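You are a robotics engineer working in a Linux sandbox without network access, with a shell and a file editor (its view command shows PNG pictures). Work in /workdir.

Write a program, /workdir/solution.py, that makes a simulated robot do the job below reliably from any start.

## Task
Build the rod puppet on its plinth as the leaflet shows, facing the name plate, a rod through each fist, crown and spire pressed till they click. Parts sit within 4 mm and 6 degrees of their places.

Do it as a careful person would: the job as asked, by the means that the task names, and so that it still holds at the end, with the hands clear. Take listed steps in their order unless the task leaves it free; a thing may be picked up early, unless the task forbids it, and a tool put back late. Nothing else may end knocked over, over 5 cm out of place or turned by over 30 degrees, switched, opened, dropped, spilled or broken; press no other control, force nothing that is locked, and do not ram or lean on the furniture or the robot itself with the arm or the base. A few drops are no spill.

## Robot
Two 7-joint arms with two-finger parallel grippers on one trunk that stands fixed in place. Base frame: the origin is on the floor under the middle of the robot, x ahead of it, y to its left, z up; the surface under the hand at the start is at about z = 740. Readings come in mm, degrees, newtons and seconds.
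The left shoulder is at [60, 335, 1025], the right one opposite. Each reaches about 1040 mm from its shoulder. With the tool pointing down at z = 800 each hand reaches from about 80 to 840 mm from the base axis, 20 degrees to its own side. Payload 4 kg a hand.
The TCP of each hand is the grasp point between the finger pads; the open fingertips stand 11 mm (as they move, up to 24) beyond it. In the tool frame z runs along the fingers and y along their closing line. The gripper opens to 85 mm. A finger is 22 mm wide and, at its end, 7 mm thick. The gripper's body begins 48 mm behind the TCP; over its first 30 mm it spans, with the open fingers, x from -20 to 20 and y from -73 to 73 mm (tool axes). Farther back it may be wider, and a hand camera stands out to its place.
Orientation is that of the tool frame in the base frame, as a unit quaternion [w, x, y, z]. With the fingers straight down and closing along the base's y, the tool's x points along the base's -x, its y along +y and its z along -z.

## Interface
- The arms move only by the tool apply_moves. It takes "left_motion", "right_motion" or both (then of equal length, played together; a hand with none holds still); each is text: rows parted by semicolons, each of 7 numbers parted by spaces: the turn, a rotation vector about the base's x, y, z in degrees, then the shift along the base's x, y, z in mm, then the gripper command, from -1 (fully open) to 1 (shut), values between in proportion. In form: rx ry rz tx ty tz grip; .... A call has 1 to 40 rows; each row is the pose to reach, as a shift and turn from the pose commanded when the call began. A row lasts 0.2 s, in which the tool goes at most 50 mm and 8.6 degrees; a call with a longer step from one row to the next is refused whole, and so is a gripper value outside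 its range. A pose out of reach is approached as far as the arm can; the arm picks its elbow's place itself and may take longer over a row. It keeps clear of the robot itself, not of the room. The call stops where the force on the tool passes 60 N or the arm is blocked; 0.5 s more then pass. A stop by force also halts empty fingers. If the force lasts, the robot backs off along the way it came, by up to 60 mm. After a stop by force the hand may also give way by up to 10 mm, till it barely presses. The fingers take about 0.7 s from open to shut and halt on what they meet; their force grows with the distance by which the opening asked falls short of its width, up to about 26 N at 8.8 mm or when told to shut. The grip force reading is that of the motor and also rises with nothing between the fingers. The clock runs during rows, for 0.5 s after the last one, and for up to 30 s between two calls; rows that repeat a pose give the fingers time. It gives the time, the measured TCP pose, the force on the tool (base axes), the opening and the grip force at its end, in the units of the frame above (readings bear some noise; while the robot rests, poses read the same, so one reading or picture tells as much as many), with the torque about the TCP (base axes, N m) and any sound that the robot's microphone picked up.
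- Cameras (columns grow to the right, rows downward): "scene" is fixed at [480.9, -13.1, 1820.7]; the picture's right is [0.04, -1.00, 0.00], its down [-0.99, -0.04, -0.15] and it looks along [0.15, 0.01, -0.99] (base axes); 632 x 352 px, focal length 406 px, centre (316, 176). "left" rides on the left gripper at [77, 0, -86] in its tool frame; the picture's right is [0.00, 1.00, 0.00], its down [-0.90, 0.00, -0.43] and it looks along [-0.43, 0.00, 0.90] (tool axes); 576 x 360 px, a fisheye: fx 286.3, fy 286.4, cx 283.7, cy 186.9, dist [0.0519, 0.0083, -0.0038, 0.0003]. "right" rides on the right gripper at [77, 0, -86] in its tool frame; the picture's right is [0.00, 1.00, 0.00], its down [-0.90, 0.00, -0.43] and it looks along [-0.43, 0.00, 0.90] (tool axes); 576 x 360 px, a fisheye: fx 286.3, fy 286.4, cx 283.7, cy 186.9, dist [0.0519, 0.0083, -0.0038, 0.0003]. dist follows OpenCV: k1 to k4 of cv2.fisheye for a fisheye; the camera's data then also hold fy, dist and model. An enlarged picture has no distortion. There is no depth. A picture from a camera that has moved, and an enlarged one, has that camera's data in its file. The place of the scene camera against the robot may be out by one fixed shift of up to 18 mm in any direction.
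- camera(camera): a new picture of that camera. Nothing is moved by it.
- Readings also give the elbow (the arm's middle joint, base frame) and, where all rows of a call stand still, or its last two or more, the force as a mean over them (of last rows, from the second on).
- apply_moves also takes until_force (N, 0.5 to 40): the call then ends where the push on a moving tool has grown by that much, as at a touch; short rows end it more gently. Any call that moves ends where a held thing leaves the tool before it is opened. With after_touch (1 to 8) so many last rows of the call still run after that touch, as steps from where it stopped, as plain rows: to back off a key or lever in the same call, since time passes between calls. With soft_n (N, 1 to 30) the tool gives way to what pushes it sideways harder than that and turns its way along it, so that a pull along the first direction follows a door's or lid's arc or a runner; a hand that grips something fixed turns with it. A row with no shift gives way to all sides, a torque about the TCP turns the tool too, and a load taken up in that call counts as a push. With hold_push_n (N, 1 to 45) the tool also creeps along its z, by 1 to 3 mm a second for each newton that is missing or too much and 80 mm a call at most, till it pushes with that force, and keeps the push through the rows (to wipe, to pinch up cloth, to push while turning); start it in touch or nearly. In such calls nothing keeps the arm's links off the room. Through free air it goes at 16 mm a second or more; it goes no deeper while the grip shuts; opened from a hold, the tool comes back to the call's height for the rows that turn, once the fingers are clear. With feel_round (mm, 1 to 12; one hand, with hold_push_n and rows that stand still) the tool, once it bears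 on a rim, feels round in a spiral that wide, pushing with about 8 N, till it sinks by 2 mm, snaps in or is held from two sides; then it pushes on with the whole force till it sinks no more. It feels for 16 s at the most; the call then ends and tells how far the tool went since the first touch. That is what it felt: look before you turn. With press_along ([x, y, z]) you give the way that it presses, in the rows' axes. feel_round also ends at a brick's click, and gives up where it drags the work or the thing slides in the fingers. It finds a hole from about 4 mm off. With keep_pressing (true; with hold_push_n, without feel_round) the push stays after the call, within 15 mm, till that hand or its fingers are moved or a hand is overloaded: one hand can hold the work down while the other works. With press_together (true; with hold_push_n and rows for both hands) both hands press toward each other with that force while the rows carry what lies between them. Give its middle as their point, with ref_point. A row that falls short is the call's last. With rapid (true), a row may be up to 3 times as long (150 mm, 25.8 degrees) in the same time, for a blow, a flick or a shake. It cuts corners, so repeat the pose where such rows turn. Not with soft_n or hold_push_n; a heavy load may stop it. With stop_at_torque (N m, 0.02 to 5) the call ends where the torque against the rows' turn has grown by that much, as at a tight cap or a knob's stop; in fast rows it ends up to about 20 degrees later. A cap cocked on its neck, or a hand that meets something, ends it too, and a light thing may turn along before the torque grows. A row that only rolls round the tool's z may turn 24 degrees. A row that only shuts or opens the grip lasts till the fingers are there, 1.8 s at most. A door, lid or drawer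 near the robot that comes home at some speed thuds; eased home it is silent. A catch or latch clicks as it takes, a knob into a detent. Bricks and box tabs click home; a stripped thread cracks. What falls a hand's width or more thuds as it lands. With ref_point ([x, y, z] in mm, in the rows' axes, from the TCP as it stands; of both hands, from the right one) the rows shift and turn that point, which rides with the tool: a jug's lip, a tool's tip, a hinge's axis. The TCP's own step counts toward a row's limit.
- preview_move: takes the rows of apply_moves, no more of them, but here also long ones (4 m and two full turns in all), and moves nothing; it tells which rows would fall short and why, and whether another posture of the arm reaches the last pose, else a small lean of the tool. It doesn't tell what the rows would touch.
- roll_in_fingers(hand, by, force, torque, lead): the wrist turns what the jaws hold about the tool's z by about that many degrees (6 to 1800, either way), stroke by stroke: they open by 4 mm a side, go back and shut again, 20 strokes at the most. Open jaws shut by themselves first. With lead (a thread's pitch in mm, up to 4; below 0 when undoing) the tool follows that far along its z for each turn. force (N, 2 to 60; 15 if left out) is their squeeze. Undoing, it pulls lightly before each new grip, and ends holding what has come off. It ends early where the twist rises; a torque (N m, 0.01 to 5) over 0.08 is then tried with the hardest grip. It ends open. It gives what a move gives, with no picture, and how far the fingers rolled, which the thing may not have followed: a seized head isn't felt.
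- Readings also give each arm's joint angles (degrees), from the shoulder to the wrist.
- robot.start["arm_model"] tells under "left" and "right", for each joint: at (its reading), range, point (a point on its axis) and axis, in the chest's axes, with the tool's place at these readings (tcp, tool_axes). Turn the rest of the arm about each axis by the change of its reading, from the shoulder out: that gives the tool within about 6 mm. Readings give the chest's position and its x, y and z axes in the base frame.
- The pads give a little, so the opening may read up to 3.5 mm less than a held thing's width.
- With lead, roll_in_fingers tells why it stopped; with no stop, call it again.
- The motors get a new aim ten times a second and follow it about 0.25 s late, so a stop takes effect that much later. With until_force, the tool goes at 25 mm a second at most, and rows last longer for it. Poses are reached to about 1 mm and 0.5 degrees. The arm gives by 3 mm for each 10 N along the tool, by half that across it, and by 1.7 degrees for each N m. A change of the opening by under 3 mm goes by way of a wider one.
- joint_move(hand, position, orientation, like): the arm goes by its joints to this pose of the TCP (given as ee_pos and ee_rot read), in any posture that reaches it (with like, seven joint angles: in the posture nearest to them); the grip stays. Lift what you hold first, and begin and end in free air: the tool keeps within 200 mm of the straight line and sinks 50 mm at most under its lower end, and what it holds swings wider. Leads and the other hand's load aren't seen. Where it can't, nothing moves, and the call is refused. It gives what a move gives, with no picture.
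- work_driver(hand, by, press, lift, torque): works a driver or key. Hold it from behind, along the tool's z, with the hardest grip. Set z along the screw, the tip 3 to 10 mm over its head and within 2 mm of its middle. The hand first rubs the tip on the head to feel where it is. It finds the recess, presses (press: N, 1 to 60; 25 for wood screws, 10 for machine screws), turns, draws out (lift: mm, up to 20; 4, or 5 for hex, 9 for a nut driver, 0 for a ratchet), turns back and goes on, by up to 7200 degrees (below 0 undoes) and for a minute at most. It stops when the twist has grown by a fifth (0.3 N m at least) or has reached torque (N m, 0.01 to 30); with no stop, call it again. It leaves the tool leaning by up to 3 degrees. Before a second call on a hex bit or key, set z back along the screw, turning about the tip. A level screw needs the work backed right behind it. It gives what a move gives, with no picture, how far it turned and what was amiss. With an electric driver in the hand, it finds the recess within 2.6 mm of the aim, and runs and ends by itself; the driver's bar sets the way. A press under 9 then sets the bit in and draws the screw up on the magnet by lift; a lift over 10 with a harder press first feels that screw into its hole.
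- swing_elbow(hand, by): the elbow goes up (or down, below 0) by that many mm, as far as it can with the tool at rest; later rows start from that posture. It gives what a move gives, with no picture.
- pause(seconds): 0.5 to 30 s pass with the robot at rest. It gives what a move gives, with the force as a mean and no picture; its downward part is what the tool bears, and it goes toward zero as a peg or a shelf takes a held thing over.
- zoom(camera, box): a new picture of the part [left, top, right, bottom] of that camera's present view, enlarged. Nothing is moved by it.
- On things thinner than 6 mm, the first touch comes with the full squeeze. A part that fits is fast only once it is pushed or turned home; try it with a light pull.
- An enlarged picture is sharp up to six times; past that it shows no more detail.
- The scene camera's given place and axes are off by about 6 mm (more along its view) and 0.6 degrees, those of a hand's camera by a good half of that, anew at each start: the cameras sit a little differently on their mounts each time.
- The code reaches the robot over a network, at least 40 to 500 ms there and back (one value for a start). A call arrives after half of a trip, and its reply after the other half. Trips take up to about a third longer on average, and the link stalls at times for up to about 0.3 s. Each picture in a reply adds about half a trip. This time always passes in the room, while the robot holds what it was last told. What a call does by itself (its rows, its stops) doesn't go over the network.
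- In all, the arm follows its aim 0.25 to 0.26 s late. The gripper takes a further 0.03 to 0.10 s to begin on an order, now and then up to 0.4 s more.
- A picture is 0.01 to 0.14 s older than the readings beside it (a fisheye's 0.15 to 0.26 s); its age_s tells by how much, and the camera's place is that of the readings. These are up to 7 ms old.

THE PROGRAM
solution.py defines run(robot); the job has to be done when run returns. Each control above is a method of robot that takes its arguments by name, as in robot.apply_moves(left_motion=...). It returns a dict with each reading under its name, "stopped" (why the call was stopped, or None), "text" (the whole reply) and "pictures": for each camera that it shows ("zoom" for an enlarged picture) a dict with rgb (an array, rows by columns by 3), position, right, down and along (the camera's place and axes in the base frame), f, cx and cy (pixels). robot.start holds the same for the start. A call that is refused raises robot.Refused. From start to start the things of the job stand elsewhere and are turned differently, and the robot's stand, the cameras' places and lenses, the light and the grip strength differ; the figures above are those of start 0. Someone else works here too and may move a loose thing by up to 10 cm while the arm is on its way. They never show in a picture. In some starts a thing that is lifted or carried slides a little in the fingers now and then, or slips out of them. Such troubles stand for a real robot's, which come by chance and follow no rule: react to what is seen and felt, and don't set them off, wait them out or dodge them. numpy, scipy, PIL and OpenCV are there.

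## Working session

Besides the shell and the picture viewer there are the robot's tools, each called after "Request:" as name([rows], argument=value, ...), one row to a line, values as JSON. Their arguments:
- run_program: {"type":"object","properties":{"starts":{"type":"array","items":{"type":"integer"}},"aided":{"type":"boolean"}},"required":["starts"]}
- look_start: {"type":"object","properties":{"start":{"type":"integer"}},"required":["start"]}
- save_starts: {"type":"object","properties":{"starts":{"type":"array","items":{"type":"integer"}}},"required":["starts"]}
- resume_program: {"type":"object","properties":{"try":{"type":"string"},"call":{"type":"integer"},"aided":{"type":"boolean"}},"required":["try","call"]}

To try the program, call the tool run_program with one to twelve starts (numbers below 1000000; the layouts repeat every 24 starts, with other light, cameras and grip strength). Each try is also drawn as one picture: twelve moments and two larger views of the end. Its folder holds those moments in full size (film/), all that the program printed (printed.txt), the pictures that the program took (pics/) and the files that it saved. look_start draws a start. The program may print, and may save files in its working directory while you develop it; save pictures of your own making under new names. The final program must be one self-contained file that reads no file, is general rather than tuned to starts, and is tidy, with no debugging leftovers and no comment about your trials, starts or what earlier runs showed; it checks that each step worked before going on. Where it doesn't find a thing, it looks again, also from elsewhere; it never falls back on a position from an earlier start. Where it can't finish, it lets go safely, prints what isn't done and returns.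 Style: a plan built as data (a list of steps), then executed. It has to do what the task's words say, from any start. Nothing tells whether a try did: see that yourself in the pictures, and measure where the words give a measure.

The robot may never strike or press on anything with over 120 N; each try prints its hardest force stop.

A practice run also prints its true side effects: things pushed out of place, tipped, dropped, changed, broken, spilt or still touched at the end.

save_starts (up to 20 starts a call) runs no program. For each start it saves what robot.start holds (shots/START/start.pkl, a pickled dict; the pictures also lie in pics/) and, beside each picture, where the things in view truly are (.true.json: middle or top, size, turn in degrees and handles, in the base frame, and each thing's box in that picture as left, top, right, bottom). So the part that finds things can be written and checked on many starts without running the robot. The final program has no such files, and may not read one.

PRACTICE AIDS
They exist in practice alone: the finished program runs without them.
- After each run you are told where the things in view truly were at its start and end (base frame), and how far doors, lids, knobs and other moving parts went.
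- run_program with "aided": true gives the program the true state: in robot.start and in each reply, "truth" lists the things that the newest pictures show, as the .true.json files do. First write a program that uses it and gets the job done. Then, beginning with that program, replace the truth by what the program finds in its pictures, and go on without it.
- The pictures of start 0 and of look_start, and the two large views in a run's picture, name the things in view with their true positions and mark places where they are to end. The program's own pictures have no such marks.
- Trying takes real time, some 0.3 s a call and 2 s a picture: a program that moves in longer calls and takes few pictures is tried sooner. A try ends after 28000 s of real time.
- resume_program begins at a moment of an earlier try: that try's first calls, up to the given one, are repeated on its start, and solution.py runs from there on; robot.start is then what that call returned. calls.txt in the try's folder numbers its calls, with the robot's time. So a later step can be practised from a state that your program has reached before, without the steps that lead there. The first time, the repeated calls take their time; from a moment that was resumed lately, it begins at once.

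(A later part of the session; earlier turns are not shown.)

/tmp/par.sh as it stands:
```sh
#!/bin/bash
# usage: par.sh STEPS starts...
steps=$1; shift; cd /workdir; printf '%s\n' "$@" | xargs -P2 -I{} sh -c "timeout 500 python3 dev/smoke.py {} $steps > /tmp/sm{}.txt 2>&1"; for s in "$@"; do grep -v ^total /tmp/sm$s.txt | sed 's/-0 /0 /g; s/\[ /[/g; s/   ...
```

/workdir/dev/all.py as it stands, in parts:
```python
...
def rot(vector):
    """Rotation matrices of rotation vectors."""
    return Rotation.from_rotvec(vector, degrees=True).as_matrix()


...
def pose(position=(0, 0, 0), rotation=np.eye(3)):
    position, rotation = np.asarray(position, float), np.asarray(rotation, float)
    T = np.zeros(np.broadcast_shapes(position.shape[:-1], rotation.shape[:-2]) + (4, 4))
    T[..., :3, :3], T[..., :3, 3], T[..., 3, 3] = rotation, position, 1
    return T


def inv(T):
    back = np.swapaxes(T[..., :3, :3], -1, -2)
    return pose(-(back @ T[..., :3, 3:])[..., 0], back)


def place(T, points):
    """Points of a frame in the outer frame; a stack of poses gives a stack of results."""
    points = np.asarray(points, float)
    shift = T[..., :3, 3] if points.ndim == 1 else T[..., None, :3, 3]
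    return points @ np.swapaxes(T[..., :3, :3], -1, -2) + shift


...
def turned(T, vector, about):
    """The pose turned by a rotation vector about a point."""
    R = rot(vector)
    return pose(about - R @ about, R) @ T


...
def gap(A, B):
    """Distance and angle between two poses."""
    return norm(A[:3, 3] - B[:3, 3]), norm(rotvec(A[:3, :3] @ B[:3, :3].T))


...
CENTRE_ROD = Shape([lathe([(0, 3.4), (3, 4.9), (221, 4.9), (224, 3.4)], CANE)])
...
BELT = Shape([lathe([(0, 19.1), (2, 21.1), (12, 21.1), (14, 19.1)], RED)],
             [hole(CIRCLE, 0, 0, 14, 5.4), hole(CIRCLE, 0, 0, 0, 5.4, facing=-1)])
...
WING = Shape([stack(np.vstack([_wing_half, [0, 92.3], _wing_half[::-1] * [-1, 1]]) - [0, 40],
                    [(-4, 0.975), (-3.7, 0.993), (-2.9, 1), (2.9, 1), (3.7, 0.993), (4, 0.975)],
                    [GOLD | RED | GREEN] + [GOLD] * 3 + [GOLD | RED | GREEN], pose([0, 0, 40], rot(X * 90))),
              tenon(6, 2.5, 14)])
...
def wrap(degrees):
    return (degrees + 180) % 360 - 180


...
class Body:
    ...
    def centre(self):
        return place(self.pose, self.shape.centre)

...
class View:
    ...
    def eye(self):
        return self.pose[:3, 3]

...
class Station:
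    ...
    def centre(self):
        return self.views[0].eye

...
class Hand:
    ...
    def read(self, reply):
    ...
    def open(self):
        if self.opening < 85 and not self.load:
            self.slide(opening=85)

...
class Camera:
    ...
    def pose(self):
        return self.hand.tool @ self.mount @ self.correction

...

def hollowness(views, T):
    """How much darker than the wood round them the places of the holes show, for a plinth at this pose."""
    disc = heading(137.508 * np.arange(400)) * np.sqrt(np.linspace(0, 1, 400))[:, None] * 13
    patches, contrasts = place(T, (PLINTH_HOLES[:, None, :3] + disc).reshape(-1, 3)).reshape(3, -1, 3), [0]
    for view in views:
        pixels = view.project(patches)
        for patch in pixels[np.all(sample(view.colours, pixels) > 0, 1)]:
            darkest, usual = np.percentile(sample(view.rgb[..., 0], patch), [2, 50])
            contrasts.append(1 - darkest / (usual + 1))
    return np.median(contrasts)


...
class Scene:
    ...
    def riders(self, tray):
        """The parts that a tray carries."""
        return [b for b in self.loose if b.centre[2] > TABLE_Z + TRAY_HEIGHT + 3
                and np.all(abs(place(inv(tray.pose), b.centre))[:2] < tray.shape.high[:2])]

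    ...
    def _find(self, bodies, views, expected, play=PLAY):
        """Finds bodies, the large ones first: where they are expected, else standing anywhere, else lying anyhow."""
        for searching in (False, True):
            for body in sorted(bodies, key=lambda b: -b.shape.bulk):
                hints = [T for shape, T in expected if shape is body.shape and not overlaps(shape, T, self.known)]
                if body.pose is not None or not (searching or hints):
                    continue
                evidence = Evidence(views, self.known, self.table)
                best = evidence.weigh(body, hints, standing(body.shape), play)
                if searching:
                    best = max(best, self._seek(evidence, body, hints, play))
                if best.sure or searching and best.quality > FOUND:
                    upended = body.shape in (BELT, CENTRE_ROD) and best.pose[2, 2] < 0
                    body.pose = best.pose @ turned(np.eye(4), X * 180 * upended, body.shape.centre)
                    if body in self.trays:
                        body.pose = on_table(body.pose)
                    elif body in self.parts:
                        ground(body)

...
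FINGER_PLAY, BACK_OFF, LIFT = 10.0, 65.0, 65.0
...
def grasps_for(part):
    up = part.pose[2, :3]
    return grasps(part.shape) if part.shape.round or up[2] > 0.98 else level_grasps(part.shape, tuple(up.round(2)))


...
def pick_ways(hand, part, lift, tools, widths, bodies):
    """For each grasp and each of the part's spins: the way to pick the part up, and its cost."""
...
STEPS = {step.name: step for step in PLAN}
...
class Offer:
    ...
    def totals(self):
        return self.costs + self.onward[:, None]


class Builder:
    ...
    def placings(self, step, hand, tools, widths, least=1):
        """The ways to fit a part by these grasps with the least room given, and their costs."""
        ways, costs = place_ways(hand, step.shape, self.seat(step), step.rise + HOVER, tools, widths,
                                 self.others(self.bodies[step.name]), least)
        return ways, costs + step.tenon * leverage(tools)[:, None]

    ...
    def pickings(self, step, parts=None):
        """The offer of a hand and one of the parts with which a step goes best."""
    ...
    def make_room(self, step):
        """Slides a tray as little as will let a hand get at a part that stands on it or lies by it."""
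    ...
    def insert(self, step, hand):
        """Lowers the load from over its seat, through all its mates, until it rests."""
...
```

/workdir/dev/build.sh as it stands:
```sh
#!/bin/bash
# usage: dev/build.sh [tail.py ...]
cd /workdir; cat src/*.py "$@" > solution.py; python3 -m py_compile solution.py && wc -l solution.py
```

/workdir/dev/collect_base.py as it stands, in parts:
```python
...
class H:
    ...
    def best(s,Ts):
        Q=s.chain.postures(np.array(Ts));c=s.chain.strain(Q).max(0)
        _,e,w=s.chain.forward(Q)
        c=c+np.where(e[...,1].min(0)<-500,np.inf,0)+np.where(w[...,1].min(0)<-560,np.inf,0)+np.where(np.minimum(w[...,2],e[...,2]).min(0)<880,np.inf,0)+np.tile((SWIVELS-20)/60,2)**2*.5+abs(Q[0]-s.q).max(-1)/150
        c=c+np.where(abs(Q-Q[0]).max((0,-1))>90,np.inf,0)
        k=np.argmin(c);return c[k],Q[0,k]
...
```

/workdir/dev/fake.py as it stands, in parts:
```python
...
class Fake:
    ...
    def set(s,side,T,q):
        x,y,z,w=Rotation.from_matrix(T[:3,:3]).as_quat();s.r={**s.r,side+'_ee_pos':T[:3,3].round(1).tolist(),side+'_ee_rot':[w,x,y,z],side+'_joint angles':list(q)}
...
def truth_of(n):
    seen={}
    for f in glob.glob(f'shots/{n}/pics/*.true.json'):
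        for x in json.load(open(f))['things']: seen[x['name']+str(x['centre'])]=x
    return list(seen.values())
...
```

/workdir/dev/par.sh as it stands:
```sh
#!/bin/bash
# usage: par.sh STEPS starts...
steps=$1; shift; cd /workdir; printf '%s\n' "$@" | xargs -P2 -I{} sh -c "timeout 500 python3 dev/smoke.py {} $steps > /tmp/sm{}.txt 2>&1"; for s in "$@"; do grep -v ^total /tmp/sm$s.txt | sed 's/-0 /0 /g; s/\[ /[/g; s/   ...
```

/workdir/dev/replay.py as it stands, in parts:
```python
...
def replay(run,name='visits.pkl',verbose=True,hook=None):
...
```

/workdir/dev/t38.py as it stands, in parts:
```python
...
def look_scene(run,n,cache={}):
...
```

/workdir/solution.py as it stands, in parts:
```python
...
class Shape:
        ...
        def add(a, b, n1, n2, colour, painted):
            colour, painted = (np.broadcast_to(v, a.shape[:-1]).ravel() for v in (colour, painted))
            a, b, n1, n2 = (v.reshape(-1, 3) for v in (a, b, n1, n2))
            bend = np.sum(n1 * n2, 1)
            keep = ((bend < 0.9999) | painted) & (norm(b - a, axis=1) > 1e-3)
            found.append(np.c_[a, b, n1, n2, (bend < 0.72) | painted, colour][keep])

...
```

View /workdir/dev/t_a.png

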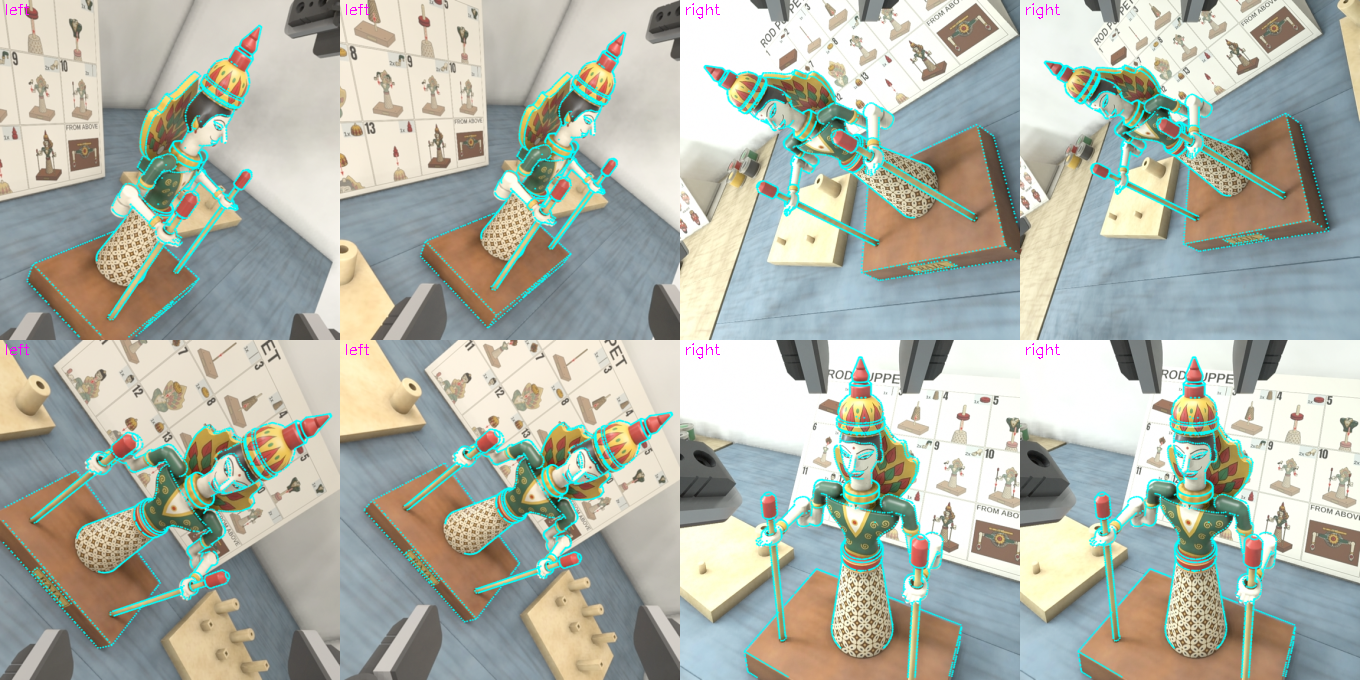

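View /workdir/dev/t_b.png

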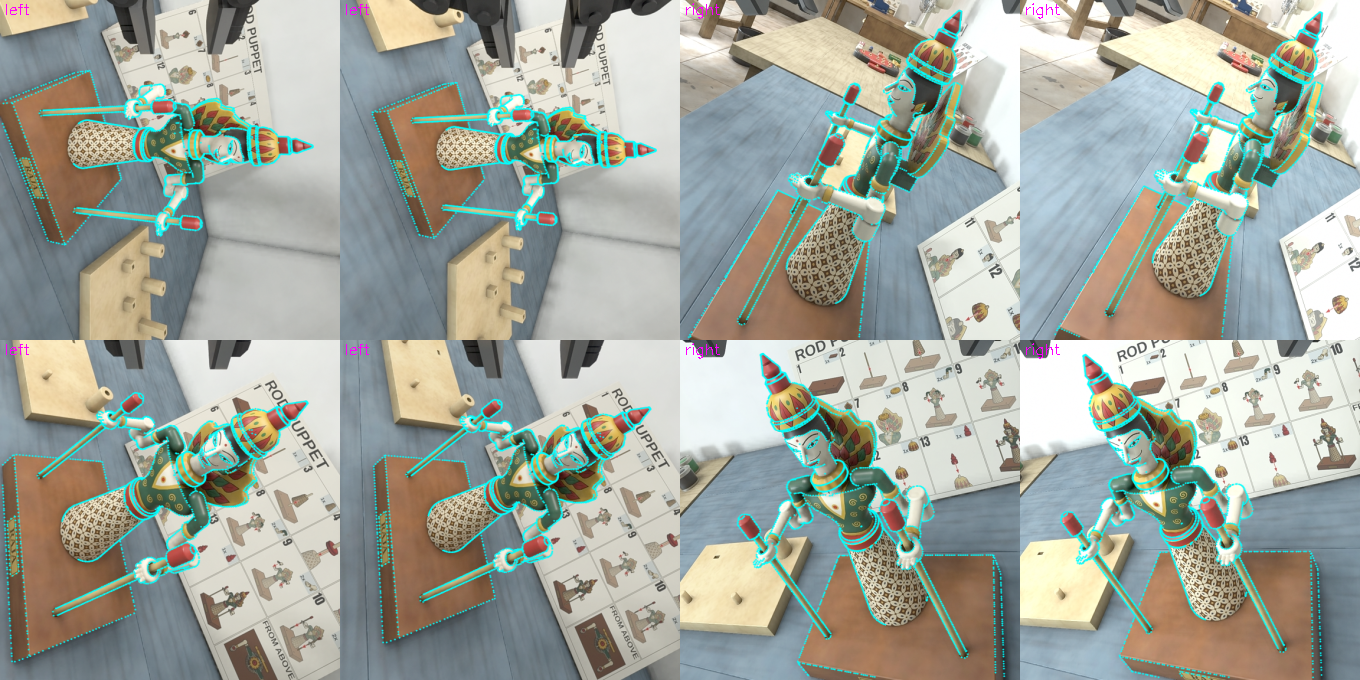

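```bash
cd /workdir; grep -h "'snap'" runs/03[0-4]*/log.txt | sed 's/.* 1\.0 \([0-9.]*\) -> .*/\1/' | sort | uniq -c; grep -n "class Find" -A22 src/45_search.py; grep -n "def weigh" -A22 src/45_search.py; cat dev/replay.py | head -30
```

```text
     65 12
      1 20
      1 30
50:class Find:
51-    """A pose for a body, with how well its edges and its colours match the pictures there."""
52-    quality: float = 0.0
53-    match: float = 0.0
54-    colour: float = -0.3
55-    pose: np.ndarray = field(default=None, compare=False)
56-
57-    @property
58-    def sure(self):
59-        return self.match > 0.72 and self.quality > 0.53
60-
61-
62-class Evidence:
63-    """The colours in some views, less those that the known bodies account for."""
64-
65-    def __init__(self, views, known, table=None):
66-        self.views, self.known, self.table = views, known, table
67-        self.maps = [view.colours_without(known) for view in views]
68-
69-    def _shown(self, points):
70-        """For each view: the sets of points that lie near its frame, and the colours there."""
71-        for view, image in zip(self.views, self.maps):
72-            rows = np.flatnonzero(view.holds(view.project(points[:, 0]), -view.size[0] / 4))
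182:    def weigh(self, body, poses, root, play=PLAY):
183-        """Fits a copy of the body from each of the poses, and gives the best outcome."""
184-        trial, finds = Body(body.name, body.shape), [Find()]
185-        for trial.pose in poses:
186-            views = showing(self.views, trial, 5)
187-            if views and self.agreement(body.shape, trial.pose[None])[0] > max(f.colour for f in finds) - 0.15:
188-                match = fit({trial: root}, views, self.known, play)[trial].match
189-                colour = self.agreement(body.shape, trial.pose[None], 300)[0]
190-                finds.append(Find((match + colour / 2) / 1.5, match, colour, trial.pose))
191-        return max(finds)
192-
193-    def polish(self, body, find, root, play=PLAY):
194-        """Fits again, widely and then narrowly, for as long as that helps."""
195-        while find.quality and not find.sure:
196-            wide = self.weigh(body, [find.pose], 3 * root, play)
197-            again = max(wide, self.weigh(body, [wide.pose if wide.quality else find.pose], root, play))
198-            if again.quality < find.quality + 0.02:
199-                return max(find, again)
200-            find = again
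201-        return find
# replays a recorded survey offline: replay.py RUN [visits file]
from fake import *
def replay(run,name='visits.pkl',verbose=True,hook=None):
    run=f'runs/{run}' if '_' in run else rundir(run);n=int(run.split('start')[1])
    rec=pickle.load(open(f'{run}/{name}','rb'));robot=Fake(n%24)
    sc=Scene(robot,[Body(s.name,s.shape) for s in PLAN]);cams={h.side:h.camera for h in sc.hands}
    for h in sc.hands: h.go=lambda *a,**k:0;h.camera.name=h.side
    visits=iter(rec['visits'])
    sc._pictures=lambda *a:[unpack(d,cams) for d in next(visits,[])]
    T=[x for x in truth_of(n%24) if x['name'] in NAMES];bids=[]
    def err(body,P):
        c=[x for x in T if globals()[NAMES[x['name']]] is body.shape]
        if P is None: return 999
        if not c:
            if body in sc.trays: return norm((true_trays(T)[1-sc.trays.index(body)].pose-P)[:3,3])
            return 0
        return min(norm(place(P,body.shape.centre)-x['centre']) for x in c)
    weigh=Evidence.weigh
    def spy(ev,body,poses,root,play=.5):
        f=weigh(ev,body,poses,root,play)
        if f.quality>.2: bids.append((body.name,'lying' if root[3,3]>3 else 'stand',f'{f.quality:.2f}({f.match:.2f},{f.colour:.2f})',round(err(body,f.pose)),f))
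        return f
    Evidence.weigh=spy;t=time.time()
    if hook: hook(sc)
    try: sc.survey()
    except Lost as e: print(e)
    Evidence.weigh=weigh
    if verbose:
        print(run,f'{time.time()-t:.0f}s missing',[b.name for b in sc.things if b.pose is None],'errors',{b.name:round(err(b,b.pose)) for b in sc.known if err(b,b.pose)>3})
        print('  true ',*[f'{a}/{b[0]} {q}' for a,b,q,e,f in bids if e<15 and not f.sure],sep=', ')
```

```bash
cd /workdir; python - <<'E'
import sys; sys.path.insert(0,'dev'); from ed import *
sub(SC,"""                    upended = body.shape in (BELT, CENTRE_ROD) and best.pose[2, 2] < 0
                    body.pose = best.pose @ turned(np.eye(4), X * 180 * upended, body.shape.centre)
""","""                    body.pose = right_way(body.shape, best.pose, hints)
""","""def hollowness(views, T):""",'''def right_way(shape, T, hints):
    """Of the poses at which a part looks the same: that with its top up, or with its front as it is expected."""
    if shape in (BELT, CENTRE_ROD) and T[2, 2] < 0:
        return T @ turned(np.eye(4), X * 180, shape.centre)
    if shape is WING and hints and T[:3, 1] @ hints[0][:3, 1] < 0:
        return T @ pose(rotation=rot(Z * 180))
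    return T


def hollowness(views, T):''')
E
cat > dev/t61.py <<'E'
from replay import *
import re
for n in range(24):
    T={x['name']:x for x in truth_of(n)};w,t=T.get('gilt back wing'),T.get('centre rod')
    print(n,w and (round(w['centre'][2]),w['tilt'],t and round(wrap(w['yaw']-t['yaw']))),end='; ')
print()
for r in sorted(glob.glob('runs/0[23]*')):
    try: L=open(r+'/log.txt').read()
    except OSError: continue
    y=re.findall(r'wing m=.* yaw(\S+)',L)
    if y and abs(int(y[-1]))>90: print('flipped',r,y[0])
E
python dev/t61.py; sed -n 30,50p dev/replay.py; grep -n -B3 -A60 "===== 4 wing" runs/034_start1035/log.txt | grep "#" | cut -c1-160; awk '/===== 4 wing/,/===== 5 /' runs/034_start1035/log.txt | grep "#" | cut -c1-160
```

```text
0 (799, 0, 0); 1 (799, 0, 0); 2 (799, 0, 0); 3 (799, 0, 0); 4 (799, 0, 0); 5 (799, 0, 0); 6 (799, 0, 0); 7 (799, 0, 0); 8 (799, 0, 0); 9 (799, 0, 0); 10 (799, 0, 0); 11 (799, 0, 0); 12 (799, 0, 0); 13 (799, 0, 0); 14 (799, 0, 0); 15 (799, 0, 0); 16 (799, 0, 0); 17 (799, 0, 0); 18 (799, 0, 0); 19 (799, 0, 0); 20 (799, 0, 0); 21 (799, 0, 0); 22 (799, 0, 0); 23 (799, 0, 0); 
flipped runs/034_start1041 +179
        print('  true ',*[f'{a}/{b[0]} {q}' for a,b,q,e,f in bids if e<15 and not f.sure],sep=', ')
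        print('  false',*[f'{a}/{b[0]} {q} ({e})' for a,b,q,e,f in bids if e>=15 and f.quality>.35],sep=', ')
    return sc,bids
if __name__=='__main__':
    for a in sys.argv[1:]: replay(*a.split(':'))
460-   # look 19: torso m=0.87 L=1606 d=[-0.5 -0.9 -0.4] r=[0.3 0.5 0.1] E=[ 0.4  0.1 -0.1] yaw+0 tilt 0/0
461-   # look 19: centre rod m=0.93 L=268 d=[-0.2 -0.   0.2] r=[ 0.  -0.1 -0. ] E=[ 0.2  0.5 -0.6] tilt 0/0
462:   # ===== 4 wing  call 355 sim 684 real 934 cpu 78 mem 438
463-   # > pickings wing
464-   # !! pickings NoWay no hand can pick up the wing
465-   # > make_room wing
466-   # > slide_tray body tray
467-   # > watch right
477-   # look 20: body tray m=0.95 L=1201 d=[ 1.7  1.  -0.7] r=[ 0.  -0.   0.1] 
478-   # grasp at [85. 33. 57.] z=[ 0.    0.71 -0.71] y=[ 1. -0. -0.] w=26.0; world z=[ 0.68 -0.19 -0.71]
479-   # > grip left body tray
491-   # > pickings wing
492-   # !! pickings NoWay no hand can pick up the wing
493-   # > recover
501-   # > pickings wing
502-   # !! pickings NoWay no hand can pick up the wing
503-   # > make_room wing
504-   # > slide_tray body tray
505-   # > watch right
516-   # look 21: body tray m=0.97 L=1665 d=[-0.2  0.1 -0.3] r=[ 0.  -0.   0.1] 
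517-   # grasp at [85. 33. 64.] z=[ 0.    0.5  -0.87] y=[-1.  0.  0.] w=26.0; world z=[ 0.5   0.02 -0.87]
518-   # > grip left body tray
   # ===== 4 wing  call 355 sim 684 real 934 cpu 78 mem 438
   # > pickings wing
   # !! pickings NoWay no hand can pick up the wing
   # > make_room wing
   # > slide_tray body tray
   # > watch right
   # look 20: body tray m=0.95 L=1201 d=[ 1.7  1.  -0.7] r=[ 0.  -0.   0.1] 
   # grasp at [85. 33. 57.] z=[ 0.    0.71 -0.71] y=[ 1. -0. -0.] w=26.0; world z=[ 0.68 -0.19 -0.71]
   # > grip left body tray
   # > pickings wing
   # !! pickings NoWay no hand can pick up the wing
   # > recover
   # > pickings wing
   # !! pickings NoWay no hand can pick up the wing
   # > make_room wing
   # > slide_tray body tray
   # > watch right
   # look 21: body tray m=0.97 L=1665 d=[-0.2  0.1 -0.3] r=[ 0.  -0.   0.1] 
   # grasp at [85. 33. 64.] z=[ 0.    0.5  -0.87] y=[-1.  0.  0.] w=26.0; world z=[ 0.5   0.02 -0.87]
   # > grip left body tray
   # > pickings wing
   # !! pickings NoWay no hand can pick up the wing
   # > recover
   # > pickings wing
   # !! pickings NoWay no hand can pick up the wing
   # > make_room wing
   # > slide_tray body tray
   # > watch right
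   # look 22: body tray m=0.95 L=1684 d=[ 0.1  0.1 -0.1] r=[ 0.1 -0.1 -0. ] 
   # grasp at [85. 32. 64.] z=[ 0.    0.5  -0.87] y=[-1.  0.  0.] w=26.0; world z=[ 0.49  0.1  -0.87]
   # > grip left body tray
   # > pickings wing
   # > watch right
   # look 23: wing m=0.86 L=688 d=[-0.2 -0.9  0.4] r=[ 0.2 -0.3 -0.1] E=[-0.  -0.5  1.2] yaw-0 tilt 0/0
   # grasp at [-9.  0. 81.] z=[ 0.71 -0.   -0.71] y=[-0. -1. -0.] w=8.0; world z=[ 0.27 -0.65 -0.71]
   # > grip left wing
   # > fit_part wing left
   # > watch right
   # > enter wing left torso
   # > sight wing left torso
   # look 24: wing m=0.77 L=996 d=[-0.2 -0.3 -0.8] r=[ 0.3  0.  -0.3] E=[-0.1 -1.1  0.3] yaw-0 tilt 1/0
   # look 24: torso m=0.89 L=1239 d=[-1.3 -0.9  1. ] r=[ 0.1 -0.2  0. ] E=[-0.4 -0.4  0.2] yaw+0 tilt 0/0
   # doubt 0.19
   # > sight wing left torso
   # look 25: wing m=0.76 L=957 d=[ 0.2 -0.  -0.4] r=[ 0.  -0.1 -0. ] E=[ 0.2 -0.1 -0. ] yaw-1 tilt 0/1
   # look 25: torso m=0.87 L=1236 d=[-0.2 -0.8  0.7] r=[ 0.2 -0.2  0.1] E=[-0.2 -0.3  0. ] yaw+1 tilt 0/0
   # doubt 0.17
   # > sight wing left torso
   # look 26: wing m=0.75 L=890 d=[-0.1  0.   0.1] r=[-0.  -0.   0.1] E=[ 0.5 -0.4  0.3] yaw-1 tilt 0/0
   # look 26: torso m=0.85 L=1230 d=[-1.3 -1.4  0.9] r=[0.1 0.  0.3] E=[-0.1 -0.7  0.1] yaw-0 tilt 0/0
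   # doubt 0.19
   # > settle wing left
   # > check wing
   # look 27: wing m=0.83 L=1258 d=[ 0.2  0.1 -0.2] r=[-0.2  0.3  0.1] E=[ 0.7 -0.1 -0.6] yaw-1 tilt 1/1
   # look 27: torso m=0.83 L=1534 d=[-0.4 -0.8  0.7] r=[-0.   0.5  0.2] E=[ 0.4 -0.2 -0.2] yaw+0 tilt 1/1
   # > slide_tray body tray
   # > watch right
   # look 28: body tray m=0.96 L=1966 d=[ 0.1 -0.5 -0.1] r=[ 0.  -0.1  0. ] 
   # grasp at [85. 35. 59.] z=[ 0.    0.5  -0.87] y=[-1.  0.  0.] w=26.0; world z=[ 0.46  0.19 -0.87]
   # > grip left body tray
   # ===== 5 collar  call 493 sim 939 real 1138 cpu 88 mem 438
```

```bash
cd /workdir; awk '/===== 4 wing/,/===== 5 /' runs/034_start1035/log.txt | grep " 15 ->" | cut -c1-200; cat > dev/t62.py <<'E'
from t38 import *
run='034_start1035'
for n in (20,21,22,23):
    b,V,d=look_scene(run,n);step=STEPS['wing'];part=b.bodies['wing'];print(n,part.centre.round(),np.degrees(np.arctan2(part.pose[1,0],part.pose[0,0])).round())
    tools,widths,own=grasps_for(part)
    for h in b.hands:
        c=pick_ways(h,part,LIFT,tools,widths,b.scene.known)[1].min(1);on=b.placings(step,h,tools,widths)[1].min(1)
        print('  ',h.side,np.isfinite(c).sum(),np.isfinite(c+on).sum(),[(tools[k,:3,3].round().tolist(),tools[k,:3,2].round(1).tolist(),round(c[k],1)) for k in np.argsort(c)[:3] if np.isfinite(c[k])])
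    if n<23:
        def st(tray,target):
            move=target@inv(tray.pose);print('   move',(place(move,tray.centre)-tray.centre).round(),gap(target,tray.pose)[1].round())
            for x in [*b.scene.riders(tray),tray]: x.pose=move@x.pose
            try: print('   then',b.pickings(step).totals.min())
            except NoWay as e: print('   then',e)
        b.slide_tray=st;b.doubts=n-20;b.make_room(step)
E
python dev/t62.py
```

```text
369 710s apply_moves L 11r -0.0 0.0 27.9 -10.0 13.7 0.8 1.0 15 -> [811.8, 135.3, 797.3] [1.1, -1.1, 0.6] 25.4 
397 776s apply_moves L 9r -0.0 0.0 13.9 19.4 11.0 0.6 1.0 15 -> [831.5, 148.5, 803.8] [-0.3, -0.1, 0.6] 25.7 
417 815s apply_moves L 9r -0.1 0.1 14.0 17.1 14.1 0.5 1.0 15 -> [847.4, 162.7, 804.1] [2.0, 0.7, 0.0] 25.8 
487 932s apply_moves L 18r -0.0 0.1 -38.4 -26.8 -42.6 0.8 1.0 15 -> [823.3, 120.8, 800.8] [-1.1, 0.2, -1.3] 25.7 
20 [870. 264. 800.] -106.0
   left 0 0 []
   right 0 0 []
   move [-50.  -0.  -0.] 28.0
   then 1.897185444576332
21 [817. 288. 800.] -88.0
   left 0 0 []
   right 0 0 []
   move [0. 0. 0.] 14.0
   then 1.9366541608597732
22 [810. 298. 800.] -78.0
   left 0 0 []
   right 0 0 []
   move [0. 0. 0.] 14.0
   then 1.2387649558454483
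23 [797. 305. 800.] -67.0
   left 194 152 [([-35.0, 0.0, 65.0], [0.7, 0.0, -0.7], np.float64(0.0)), ([-35.0, 0.0, 65.0], [0.7, 0.0, -0.7], np.float64(0.0)), ([-42.0, 0.0, 63.0], [0.7, 0.0, -0.7], np.float64(0.0))]
   right 0 0 []
```

```bash
cd /workdir; cat > dev/t63.py <<'E'
from replay import *
sc,_=replay('034_start1041',verbose=False);w=next(b for b in sc.things if b.name=='wing');print(np.degrees(np.arctan2(w.pose[1,0],w.pose[0,0])),[b.name for b in sc.things if b.pose is None])
T=w.pose@pose(rotation=rot(Z*180));print(gap(right_way(WING,T,[w.pose]),w.pose),gap(right_way(WING,T,[]),T))
E
python dev/t63.py; echo '{}' > dev/dev.json; dev/build.sh; python - <<'E'
import ast,re,collections
s=open('/workdir/solution.py').read();t=ast.parse(s)
print('long',[i+1 for i,l in enumerate(s.split('\n')) if len(l)>120],'trailing',[i+1 for i,l in enumerate(s.split('\n')) if l!=l.rstrip()])
words=collections.Counter(re.findall(r'\w+',s));names=set()
for n in ast.walk(t):
    if isinstance(n,(ast.FunctionDef,ast.ClassDef)): names.add(n.name)
    if isinstance(n,ast.Name) and isinstance(n.ctx,ast.Store): names.add(n.id)
    if isinstance(n,ast.Attribute) and isinstance(n.ctx,ast.Store): names.add(n.attr)
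    if isinstance(n,ast.alias): names.add(n.asname or n.name)
print('once',[n for n in names if words[n]<2])
for f in ast.walk(t):
    if isinstance(f,ast.FunctionDef):
        loads={n.id for n in ast.walk(f) if isinstance(n,ast.Name) and isinstance(n.ctx,ast.Load)}
        st={n.id for n in ast.walk(f) if isinstance(n,ast.Name) and isinstance(n.ctx,ast.Store)}|{a.arg for a in f.args.args}
        if st-loads-{'_','self'}: print('unused',f.name,st-loads-{'_','self'})
attrs={n.attr for n in ast.walk(t) if isinstance(n,ast.Attribute) and isinstance(n.ctx,ast.Load)}
print('attr never read',{n.attr for n in ast.walk(t) if isinstance(n,ast.Attribute) and isinstance(n.ctx,ast.Store)}-attrs)
E
grep -n "#" solution.py | cut -c1-140; grep -n "open(\|pickle\|truth\|print(" solution.py | cut -c1-140; sed -n 1,30p solution.py
```

```text
-103.54905031550142 []
(np.float64(0.0), np.float64(1.1750084579461192e-14)) (np.float64(0.0), np.float64(0.0))
2840 solution.py
long [] trailing []
once []
attr never read set()
23:# ---------------------------------------------------------------------------------------- geometry
108:# ------------------------------------------------------------------------------- models of the things
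278:# The puppet's frame has its origin on the plinth at the centre hole and its back towards +y.  A part's
279:# origin is where it rests on the part below: the foot of its bore or the root of its tenon.
378:# The places for the parts on their trays.
385:# -------------------------------------------------------------------------------------- kinematics
466:# ------------------------------------------------------------------------------------------ vision
512:# Each colour as a line from its lit to its shaded look: log red/green, log green/blue and log
513:# brightness, all against those of the table top.
881:# ------------------------------------------------------------------------------------ finding things
1082:# ------------------------------------------------------------------------------- room and clearance
1167:# ------------------------------------------------------------------------------------------- hands
1501:# ------------------------------------------------------------------------------------------- scene
1507:# How a load may slip: drops, each with a turn about the tool's axes, and the spread of shift and turn round each.
1838:# ------------------------------------------------------------------------------------------ grasps
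2034:# -------------------------------------------------------------------------------------------- plan
2101:# -------------------------------------------------------------------------------------------- work
2180:    # Choosing hands and grasps
2234:    # The second hand as an eye
2280:    # Taking hold
2337:    # Sliding a tray
2402:    # Changing grasps
2483:    # Fitting a part
2662:    # Checking
2729:    # Going through the plan
1432:    def open(self):
2274:        hand.open()
2306:        hand.open()
2445:        taker.open()
2767:            hand.open()
2797:                print(f"{step.name}: {trouble}")
2836:        print(f"Stopped, as {trouble}.")
2840:    print("Not done: " + ", ".join(undone) if undone else "The puppet is built.")
"""Builds the rod puppet on its plinth, in the order of the leaflet.

The job is the list PLAN, which Builder carries out.  Every step finds its part by fitting a model of
it to pictures of the hand cameras, plans a grasp that is clear and in reach at both ends, lines the
part up under the eyes of both hands, feels it home and checks in new pictures that it sits.

Lengths are in mm, angles in degrees, forces in N.  A pose is a 4 x 4 matrix.
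"""
import contextlib
import itertools
import math
from collections import Counter
from dataclasses import dataclass, field
from functools import cached_property, lru_cache

import cv2
import numpy as np
from scipy import ndimage
from scipy.spatial import ConvexHull
from scipy.spatial.transform import Rotation


# ---------------------------------------------------------------------------------------- geometry

X, Y, Z = np.eye(3)
norm = np.linalg.norm


def unit(v):
    v = np.asarray(v, float)
```

```bash
cd /workdir; wc -l solution.py; grep -c "development tail" solution.py; tail -14 solution.py; ls runs | tail -3; (time dev/par.sh 0,4,13,14 5 17) 2>&1 | tail -14; cp solution.py dev/final_v1.py; md5sum solution.py
```

```text
2840 solution.py
0


def run(robot):
    builder = Builder(robot)
    try:
        for step in PLAN:
            builder.carry_out(step)
        builder.finish()
    except builder.setbacks as trouble:
        print(f"Stopped, as {trouble}.")
    finally:
        builder.stand_clear()
    undone = builder.undone()
    print("Not done: " + ", ".join(undone) if undone else "The puppet is built.")
034_start1040
034_start1041
034_start1043
5 centre rod cpu 13 sim 61 l at[0 -9 121] z[0 0.7 -0.7] y[-1 0 0] w10
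5 wing cpu 4 sim 78 l at[-43 0 58] z[0.9 0 -0.5] y[0 -1 0] w8 | r at[16 0 82] z[-1 0 -0.3] y[0 1 0] w8
5 crown cpu 9 sim 58 r at[2 3 24] z[-0.4 -0.8 -0.5] y[-0.9 0.5 0 ] w42
5 spire cpu 4 sim 58 l at[12 -3 23] z[-0.8 0.2 -0.5] y[0.3 1 0 ] w18
17 centre rod cpu 13 sim 53 l at[2 -9 121] z[-0.2 0.7 -0.7] y[-1 -0.3 0 ] w10
17 wing cpu 4 sim 138 l at[-35 0 65] z[0.7 0 -0.7] y[0 -1 0] w8 | r at[44 0 40] z[-0.7 0 0.7] y[0 1 0] w8 | l at[-18 0 57] z[-0.7 0 -0.7] y[0 -1 0] w8
17 crown cpu 8 sim 48 l at[3 1 24] z[-0.8 -0.2 -0.5] y[-0.3 1 0 ] w42
17 spire cpu 4 sim 46 r at[1 5 28] z[-0.1 -0.2 -1 ] y[-1 0.3 0 ] w18

real	0m31.876s
user	1m0.155s
sys	0m1.489s
7acc02ccad1b5a6f2ef333156239dac5  solution.py
```

Request:
run_program(starts=[2016,2017,2018,2019,2020,2021,2022])

```text
start 2016: the program ran to its end; ended at 1665 s after 936 calls; force stops 0; side effects: none; picture: runs/035_start2016/film.png
truly, at the start (base frame, mm): puppet plinth middle [740.0, -94.0, 755.0], turned -99.0 degrees; centre rod middle [861.0, 64.0, 872.0], turned -102.0 degrees; carved skirt middle [606.0, 44.0, 787.0], turned 106.0 degrees; carved belt middle [757.0, 372.0, 747.0], turned 163.0 degrees; painted torso middle [825.0, 220.0, 790.0], turned -102.0 degrees; gilt back wing middle [894.0, 210.0, 799.0], turned -102.0 degrees; gilt collar middle [539.0, -61.0, 746.0], turned -123.0 degrees; white-faced head middle [788.0, 121.0, 793.0], turned -102.0 degrees; upper arm middle [680.0, -445.0, 795.0], turned -79.0 degrees; forearm middle [578.0, -318.0, 776.0], turned -79.0 degrees; hand rod middle [668.0, -300.0, 860.0], turned -79.0 degrees; upper arm middle [614.0, -481.0, 768.0], turned 160.0 degrees; forearm middle [590.0, -377.0, 776.0], turned -78.0 degrees; hand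 rod middle [680.0, -364.0, 860.0], turned -79.0 degrees; gilt crown middle [521.0, -162.0, 760.0], turned 137.0 degrees; crown spire middle [597.0, -156.0, 756.0], turned 161.0 degrees
truly, at the end (base frame, mm): puppet plinth middle [740.0, -94.0, 755.0], turned -99.0 degrees; centre rod middle [754.0, -96.0, 857.0], turned -100.0 degrees; carved skirt middle [754.0, -95.0, 817.0], turned 24.0 degrees; carved belt middle [754.0, -95.0, 872.0], turned 159.0 degrees; painted torso middle [764.0, -98.0, 909.0], turned -99.0 degrees; gilt back wing middle [783.0, -101.0, 958.0], turned -99.0 degrees; gilt collar middle [754.0, -96.0, 944.0], turned -10.0 degrees; white-faced head middle [750.0, -95.0, 983.0], turned -98.0 degrees; upper arm middle [746.0, -145.0, 915.0], turned -99.0 degrees; forearm middle [737.0, -22.0, 897.0], turned -99.0 degrees; hand rod middle [717.0, -17.0, 848.0], turned -54.0 degrees; upper arm middle [762.0, -47.0, 915.0], turned 81.0 degrees; forearm middle [715.0, -162.0, 898.0], turned -99.0 degrees; hand rod middle [693.0, -160.0, 848.0], turned -53.0 degrees; gilt crown middle [754.0, -96.0, 1025.0], turned 101.0 degrees; crown spire middle [754.0, -96.0, 1052.0], turned 97.0 degrees
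The puppet is built.

start 2017: the program ran to its end; ended at 1636 s after 939 calls; force stops 0; side effects: none; picture: runs/035_start2017/film.png
truly, at the start (base frame, mm): puppet plinth middle [667.0, -22.0, 755.0], turned -89.0 degrees; centre rod middle [809.0, 135.0, 872.0], turned -121.0 degrees; carved skirt middle [618.0, 377.0, 787.0], turned 175.0 degrees; carved belt middle [705.0, 329.0, 747.0], turned -147.0 degrees; painted torso middle [824.0, 295.0, 790.0], turned -121.0 degrees; gilt back wing middle [886.0, 264.0, 799.0], turned -121.0 degrees; gilt collar middle [520.0, 133.0, 746.0], turned 43.0 degrees; white-faced head middle [757.0, 212.0, 793.0], turned -121.0 degrees; upper arm middle [589.0, -469.0, 760.0], turned 144.0 degrees; forearm middle [662.0, -272.0, 776.0], turned -113.0 degrees; hand rod middle [746.0, -307.0, 860.0], turned -113.0 degrees; upper arm middle [597.0, -425.0, 768.0], turned -139.0 degrees; forearm middle [639.0, -327.0, 776.0], turned -113.0 degrees; hand rod middle [721.0, -367.0, 860.0], turned -113.0 degrees; gilt crown middle [464.0, -155.0, 760.0], turned 19.0 degrees; crown spire middle [591.0, -160.0, 756.0], turned -94.0 degrees
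truly, at the end (base frame, mm): puppet plinth middle [667.0, -22.0, 755.0], turned -89.0 degrees; centre rod middle [681.0, -22.0, 857.0], turned -78.0 degrees; carved skirt middle [681.0, -21.0, 817.0], turned 88.0 degrees; carved belt middle [680.0, -22.0, 872.0], turned 113.0 degrees; painted torso middle [691.0, -22.0, 909.0], turned -90.0 degrees; gilt back wing middle [710.0, -22.0, 958.0], turned -90.0 degrees; gilt collar middle [681.0, -22.0, 944.0], turned -169.0 degrees; white-faced head middle [677.0, -21.0, 983.0], turned -91.0 degrees; upper arm middle [681.0, 28.0, 915.0], turned 90.0 degrees; forearm middle [653.0, -93.0, 897.0], turned -90.0 degrees; hand rod middle [630.0, 49.0, 848.0], turned -90.0 degrees; upper arm middle [681.0, -72.0, 915.0], turned -90.0 degrees; forearm middle [652.0, 49.0, 897.0], turned -90.0 degrees; hand rod middle [631.0, -93.0, 848.0], turned -74.0 degrees; gilt crown middle [681.0, -21.0, 1025.0], turned -62.0 degrees; crown spire middle [681.0, -21.0, 1052.0], turned -42.0 degrees
The puppet is built.

start 2018: the program ran to its end; ended at 1704 s after 977 calls; force stops 0; side effects: none; picture: runs/035_start2018/film.png
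truly, at the start (base frame, mm): puppet plinth middle [712.0, -63.0, 755.0], turned -108.0 degrees; centre rod middle [864.0, 149.0, 872.0], turned -98.0 degrees; carved skirt middle [549.0, 151.0, 787.0], turned -64.0 degrees; carved belt middle [629.0, 78.0, 747.0], turned 94.0 degrees; painted torso middle [814.0, 302.0, 790.0], turned -98.0 degrees; gilt back wing middle [884.0, 298.0, 799.0], turned -98.0 degrees; gilt collar middle [679.0, 393.0, 746.0], turned 24.0 degrees; white-faced head middle [786.0, 200.0, 793.0], turned -98.0 degrees; upper arm middle [691.0, -384.0, 795.0], turned -97.0 degrees; forearm middle [636.0, -231.0, 776.0], turned -97.0 degrees; hand rod middle [727.0, -242.0, 860.0], turned -97.0 degrees; upper arm middle [612.0, -373.0, 795.0], turned -97.0 degrees; forearm middle [629.0, -290.0, 776.0], turned -97.0 degrees; hand rod middle [719.0, -307.0, 860.0], turned -97.0 degrees; gilt crown middle [551.0, -154.0, 760.0], turned 132.0 degrees; crown spire middle [481.0, -245.0, 756.0], turned -55.0 degrees
truly, at the end (base frame, mm): puppet plinth middle [712.0, -63.0, 755.0], turned -108.0 degrees; centre rod middle [725.0, -67.0, 857.0], turned -97.0 degrees; carved skirt middle [725.0, -66.0, 817.0], turned -108.0 degrees; carved belt middle [725.0, -67.0, 872.0], turned 61.0 degrees; painted torso middle [735.0, -70.0, 909.0], turned -108.0 degrees; gilt back wing middle [754.0, -76.0, 958.0], turned -109.0 degrees; gilt collar middle [725.0, -67.0, 944.0], turned -34.0 degrees; white-faced head middle [721.0, -65.0, 983.0], turned -110.0 degrees; upper arm middle [710.0, -114.0, 915.0], turned -108.0 degrees; forearm middle [677.0, -125.0, 898.0], turned -108.0 degrees; hand rod middle [655.0, -120.0, 848.0], turned -80.0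 degrees; upper arm middle [741.0, -19.0, 915.0], turned 72.0 degrees; forearm middle [720.0, 9.0, 897.0], turned -108.0 degrees; hand rod middle [698.0, 16.0, 848.0], turned -62.0 degrees; gilt crown middle [725.0, -66.0, 1025.0], turned -156.0 degrees; crown spire middle [725.0, -66.0, 1052.0], turned 0.0 degrees
The puppet is built.

start 2019: the program ran to its end; ended at 2119 s after 1288 calls; force stops 0; side effects: none; picture: runs/035_start2019/film.png
truly, at the start (base frame, mm): puppet plinth middle [694.0, -38.0, 755.0], turned -75.0 degrees; centre rod middle [830.0, 120.0, 872.0], turned -106.0 degrees; carved skirt middle [568.0, 133.0, 787.0], turned 25.0 degrees; carved belt middle [592.0, 284.0, 747.0], turned -115.0 degrees; painted torso middle [802.0, 278.0, 790.0], turned -106.0 degrees; gilt back wing middle [870.0, 265.0, 799.0], turned -106.0 degrees; gilt collar middle [524.0, 208.0, 746.0], turned 48.0 degrees; white-faced head middle [760.0, 181.0, 793.0], turned -106.0 degrees; upper arm middle [730.0, -460.0, 766.0], turned 45.0 degrees; forearm middle [666.0, -272.0, 776.0], turned -91.0 degrees; hand rod middle [757.0, -274.0, 860.0], turned -91.0 degrees; upper arm middle [649.0, -424.0, 792.0], turned -126.0 degrees; forearm middle [665.0, -332.0, 776.0], turned -91.0 degrees; hand rod middle [756.0, -339.0, 860.0], turned -91.0 degrees; gilt crown middle [478.0, -7.0, 760.0], turned -38.0 degrees; crown spire middle [542.0, -458.0, 756.0], turned -62.0 degrees
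truly, at the end (base frame, mm): puppet plinth middle [694.0, -38.0, 755.0], turned -75.0 degrees; centre rod middle [708.0, -35.0, 857.0], turned -119.0 degrees; carved skirt middle [708.0, -34.0, 817.0], turned 44.0 degrees; carved belt middle [708.0, -35.0, 872.0], turned -107.0 degrees; painted torso middle [719.0, -32.0, 909.0], turned -75.0 degrees; gilt back wing middle [737.0, -26.0, 958.0], turned -75.0 degrees; gilt collar middle [708.0, -34.0, 944.0], turned -86.0 degrees; white-faced head middle [704.0, -35.0, 983.0], turned -74.0 degrees; upper arm middle [696.0, 14.0, 915.0], turned 105.0 degrees; forearm middle [700.0, -110.0, 898.0], turned -75.0 degrees; hand rod middle [640.0, 22.0, 848.0], turned -58.0 degrees; upper arm middle [722.0, -82.0, 915.0], turned -75.0 degrees; forearm middle [663.0, 27.0, 897.0], turned -75.0 degrees; hand rod middle [678.0, -117.0, 848.0], turned -76.0 degrees; gilt crown middle [708.0, -34.0, 1025.0], turned -25.0 degrees; crown spire middle [708.0, -34.0, 1052.0], turned 38.0 degrees
belt: the belt slipped out of the fingers
collar: the fingers didn't close on the collar
collar: the collar slipped out of the fingers
The puppet is built.

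start 2020: the program ran to its end; ended at 1856 s after 1031 calls; force stops 0; side effects: none; picture: runs/035_start2020/film.png
truly, at the start (base frame, mm): puppet plinth middle [650.0, -17.0, 755.0], turned -138.0 degrees; centre rod middle [831.0, 107.0, 872.0], turned -96.0 degrees; carved skirt middle [534.0, 62.0, 787.0], turned -155.0 degrees; carved belt middle [558.0, 170.0, 747.0], turned 142.0 degrees; painted torso middle [778.0, 259.0, 790.0], turned -96.0 degrees; gilt back wing middle [847.0, 256.0, 799.0], turned -96.0 degrees; gilt collar middle [665.0, 366.0, 746.0], turned -168.0 degrees; white-faced head middle [752.0, 156.0, 793.0], turned -96.0 degrees; upper arm middle [733.0, -413.0, 795.0], turned -101.0 degrees; forearm middle [687.0, -256.0, 776.0], turned -101.0 degrees; hand rod middle [777.0, -274.0, 860.0], turned -101.0 degrees; upper arm middle [618.0, -390.0, 768.0], turned 81.0 degrees; forearm middle [676.0, -315.0, 776.0], turned -101.0 degrees; hand rod middle [764.0, -338.0, 860.0], turned -101.0 degrees; gilt crown middle [586.0, -167.0, 760.0], turned -150.0 degrees; crown spire middle [478.0, -168.0, 756.0], turned -175.0 degrees
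truly, at the end (base frame, mm): puppet plinth middle [650.0, -17.0, 755.0], turned -138.0 degrees; centre rod middle [659.0, -27.0, 857.0], turned -127.0 degrees; carved skirt middle [660.0, -27.0, 817.0], turned -125.0 degrees; carved belt middle [659.0, -27.0, 872.0], turned 170.0 degrees; painted torso middle [667.0, -35.0, 909.0], turned -137.0 degrees; gilt back wing middle [680.0, -49.0, 958.0], turned 42.0 degrees; gilt collar middle [659.0, -27.0, 944.0], turned 72.0 degrees; white-faced head middle [656.0, -24.0, 983.0], turned -138.0 degrees; upper arm middle [623.0, -61.0, 915.0], turned -137.0 degrees; forearm middle [588.0, -55.0, 897.0], turned -137.0 degrees; hand rod middle [677.0, 58.0, 848.0], turned -62.0 degrees; upper arm middle [696.0, 6.0, 915.0], turned 43.0 degrees; forearm middle [692.0, 42.0, 898.0], turned -137.0 degrees; hand rod middle [573.0, -39.0, 848.0], turned -78.0 degrees; gilt crown middle [659.0, -27.0, 1025.0], turned -161.0 degrees; crown spire middle [659.0, -27.0, 1052.0], turned 149.0 degrees
centre rod: the limb tray wasn't found
The puppet is built.

start 2021: the program ran to its end; ended at 1750 s after 1046 calls; force stops 0; side effects: none; picture: runs/035_start2021/film.png
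truly, at the start (base frame, mm): puppet plinth middle [702.0, -53.0, 755.0], turned -99.0 degrees; centre rod middle [870.0, 156.0, 872.0], turned -70.0 degrees; carved skirt middle [524.0, 12.0, 787.0], turned 140.0 degrees; carved belt middle [663.0, 141.0, 747.0], turned 129.0 degrees; painted torso middle [755.0, 268.0, 790.0], turned -70.0 degrees; gilt back wing middle [819.0, 297.0, 799.0], turned -70.0 degrees; gilt collar middle [545.0, 281.0, 746.0], turned 39.0 degrees; white-faced head middle [778.0, 164.0, 793.0], turned -70.0 degrees; upper arm middle [691.0, -486.0, 748.0], turned -129.0 degrees; forearm middle [688.0, -251.0, 776.0], turned -117.0 degrees; hand rod middle [769.0, -293.0, 860.0], turned -118.0 degrees; upper arm middle [616.0, -377.0, 795.0], turned -117.0 degrees; forearm middle [660.0, -305.0, 776.0], turned -117.0 degrees; hand rod middle [739.0, -351.0, 860.0], turned -118.0 degrees; gilt crown middle [464.0, -177.0, 760.0], turned -110.0 degrees; crown spire middle [564.0, -215.0, 756.0], turned 147.0 degrees
truly, at the end (base frame, mm): puppet plinth middle [702.0, -53.0, 755.0], turned -99.0 degrees; centre rod middle [715.0, -55.0, 857.0], turned -66.0 degrees; carved skirt middle [715.0, -55.0, 817.0], turned 169.0 degrees; carved belt middle [714.0, -55.0, 872.0], turned 110.0 degrees; painted torso middle [725.0, -56.0, 909.0], turned -99.0 degrees; gilt back wing middle [744.0, -59.0, 958.0], turned -100.0 degrees; gilt collar middle [714.0, -55.0, 944.0], turned -57.0 degrees; white-faced head middle [710.0, -54.0, 983.0], turned -100.0 degrees; upper arm middle [723.0, -6.0, 915.0], turned 81.0 degrees; forearm middle [698.0, 19.0, 898.0], turned -99.0 degrees; hand rod middle [654.0, -118.0, 848.0], turned -84.0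 degrees; upper arm middle [707.0, -104.0, 915.0], turned -99.0 degrees; forearm middle [675.0, -120.0, 897.0], turned -99.0 degrees; hand rod middle [677.0, 24.0, 848.0], turned -115.0 degrees; gilt crown middle [714.0, -54.0, 1025.0], turned 166.0 degrees; crown spire middle [714.0, -54.0, 1052.0], turned 157.0 degrees
skirt: the skirt isn't where it was
head: the fingers didn't close on the head
The puppet is built.

start 2022: the program ran to its end; ended at 1479 s after 919 calls; force stops 0; side effects: none; picture: runs/035_start2022/film.png
truly, at the start (base frame, mm): puppet plinth middle [702.0, -56.0, 755.0], turned -94.0 degrees; centre rod middle [870.0, 165.0, 872.0], turned -74.0 degrees; carved skirt middle [541.0, 67.0, 787.0], turned -9.0 degrees; carved belt middle [518.0, 185.0, 747.0], turned 131.0 degrees; painted torso middle [763.0, 285.0, 790.0], turned -74.0 degrees; gilt back wing middle [828.0, 309.0, 799.0], turned -74.0 degrees; gilt collar middle [580.0, 265.0, 746.0], turned 139.0 degrees; white-faced head middle [778.0, 180.0, 793.0], turned -74.0 degrees; upper arm middle [695.0, -427.0, 795.0], turned -98.0 degrees; forearm middle [641.0, -274.0, 776.0], turned -98.0 degrees; hand rod middle [732.0, -286.0, 860.0], turned -98.0 degrees; upper arm middle [632.0, -417.0, 768.0], turned 139.0 degrees; forearm middle [633.0, -333.0, 776.0], turned -98.0 degrees; hand rod middle [723.0, -351.0, 860.0], turned -98.0 degrees; gilt crown middle [495.0, -186.0, 760.0], turned 133.0 degrees; crown spire middle [464.0, -224.0, 756.0], turned -153.0 degrees
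truly, at the end (base frame, mm): puppet plinth middle [702.0, -56.0, 755.0], turned -94.0 degrees; centre rod middle [716.0, -57.0, 857.0], turned -104.0 degrees; carved skirt middle [716.0, -57.0, 817.0], turned -52.0 degrees; carved belt middle [717.0, -57.0, 872.0], turned 105.0 degrees; painted torso middle [727.0, -57.0, 909.0], turned -94.0 degrees; gilt back wing middle [746.0, -58.0, 958.0], turned -95.0 degrees; gilt collar middle [716.0, -56.0, 944.0], turned -139.0 degrees; white-faced head middle [712.0, -56.0, 983.0], turned -91.0 degrees; upper arm middle [713.0, -106.0, 915.0], turned -94.0 degrees; forearm middle [683.0, -125.0, 898.0], turned -94.0 degrees; hand rod middle [661.0, -123.0, 848.0], turned -79.0 degrees; upper arm middle [721.0, -7.0, 915.0], turned 86.0 degrees; forearm middle [694.0, 16.0, 897.0], turned -95.0 degrees; hand rod middle [673.0, 19.0, 849.0], turned -49.0 degrees; gilt crown middle [716.0, -56.0, 1025.0], turned 8.0 degrees; crown spire middle [716.0, -56.0, 1052.0], turned -97.0 degrees
The puppet is built.
```

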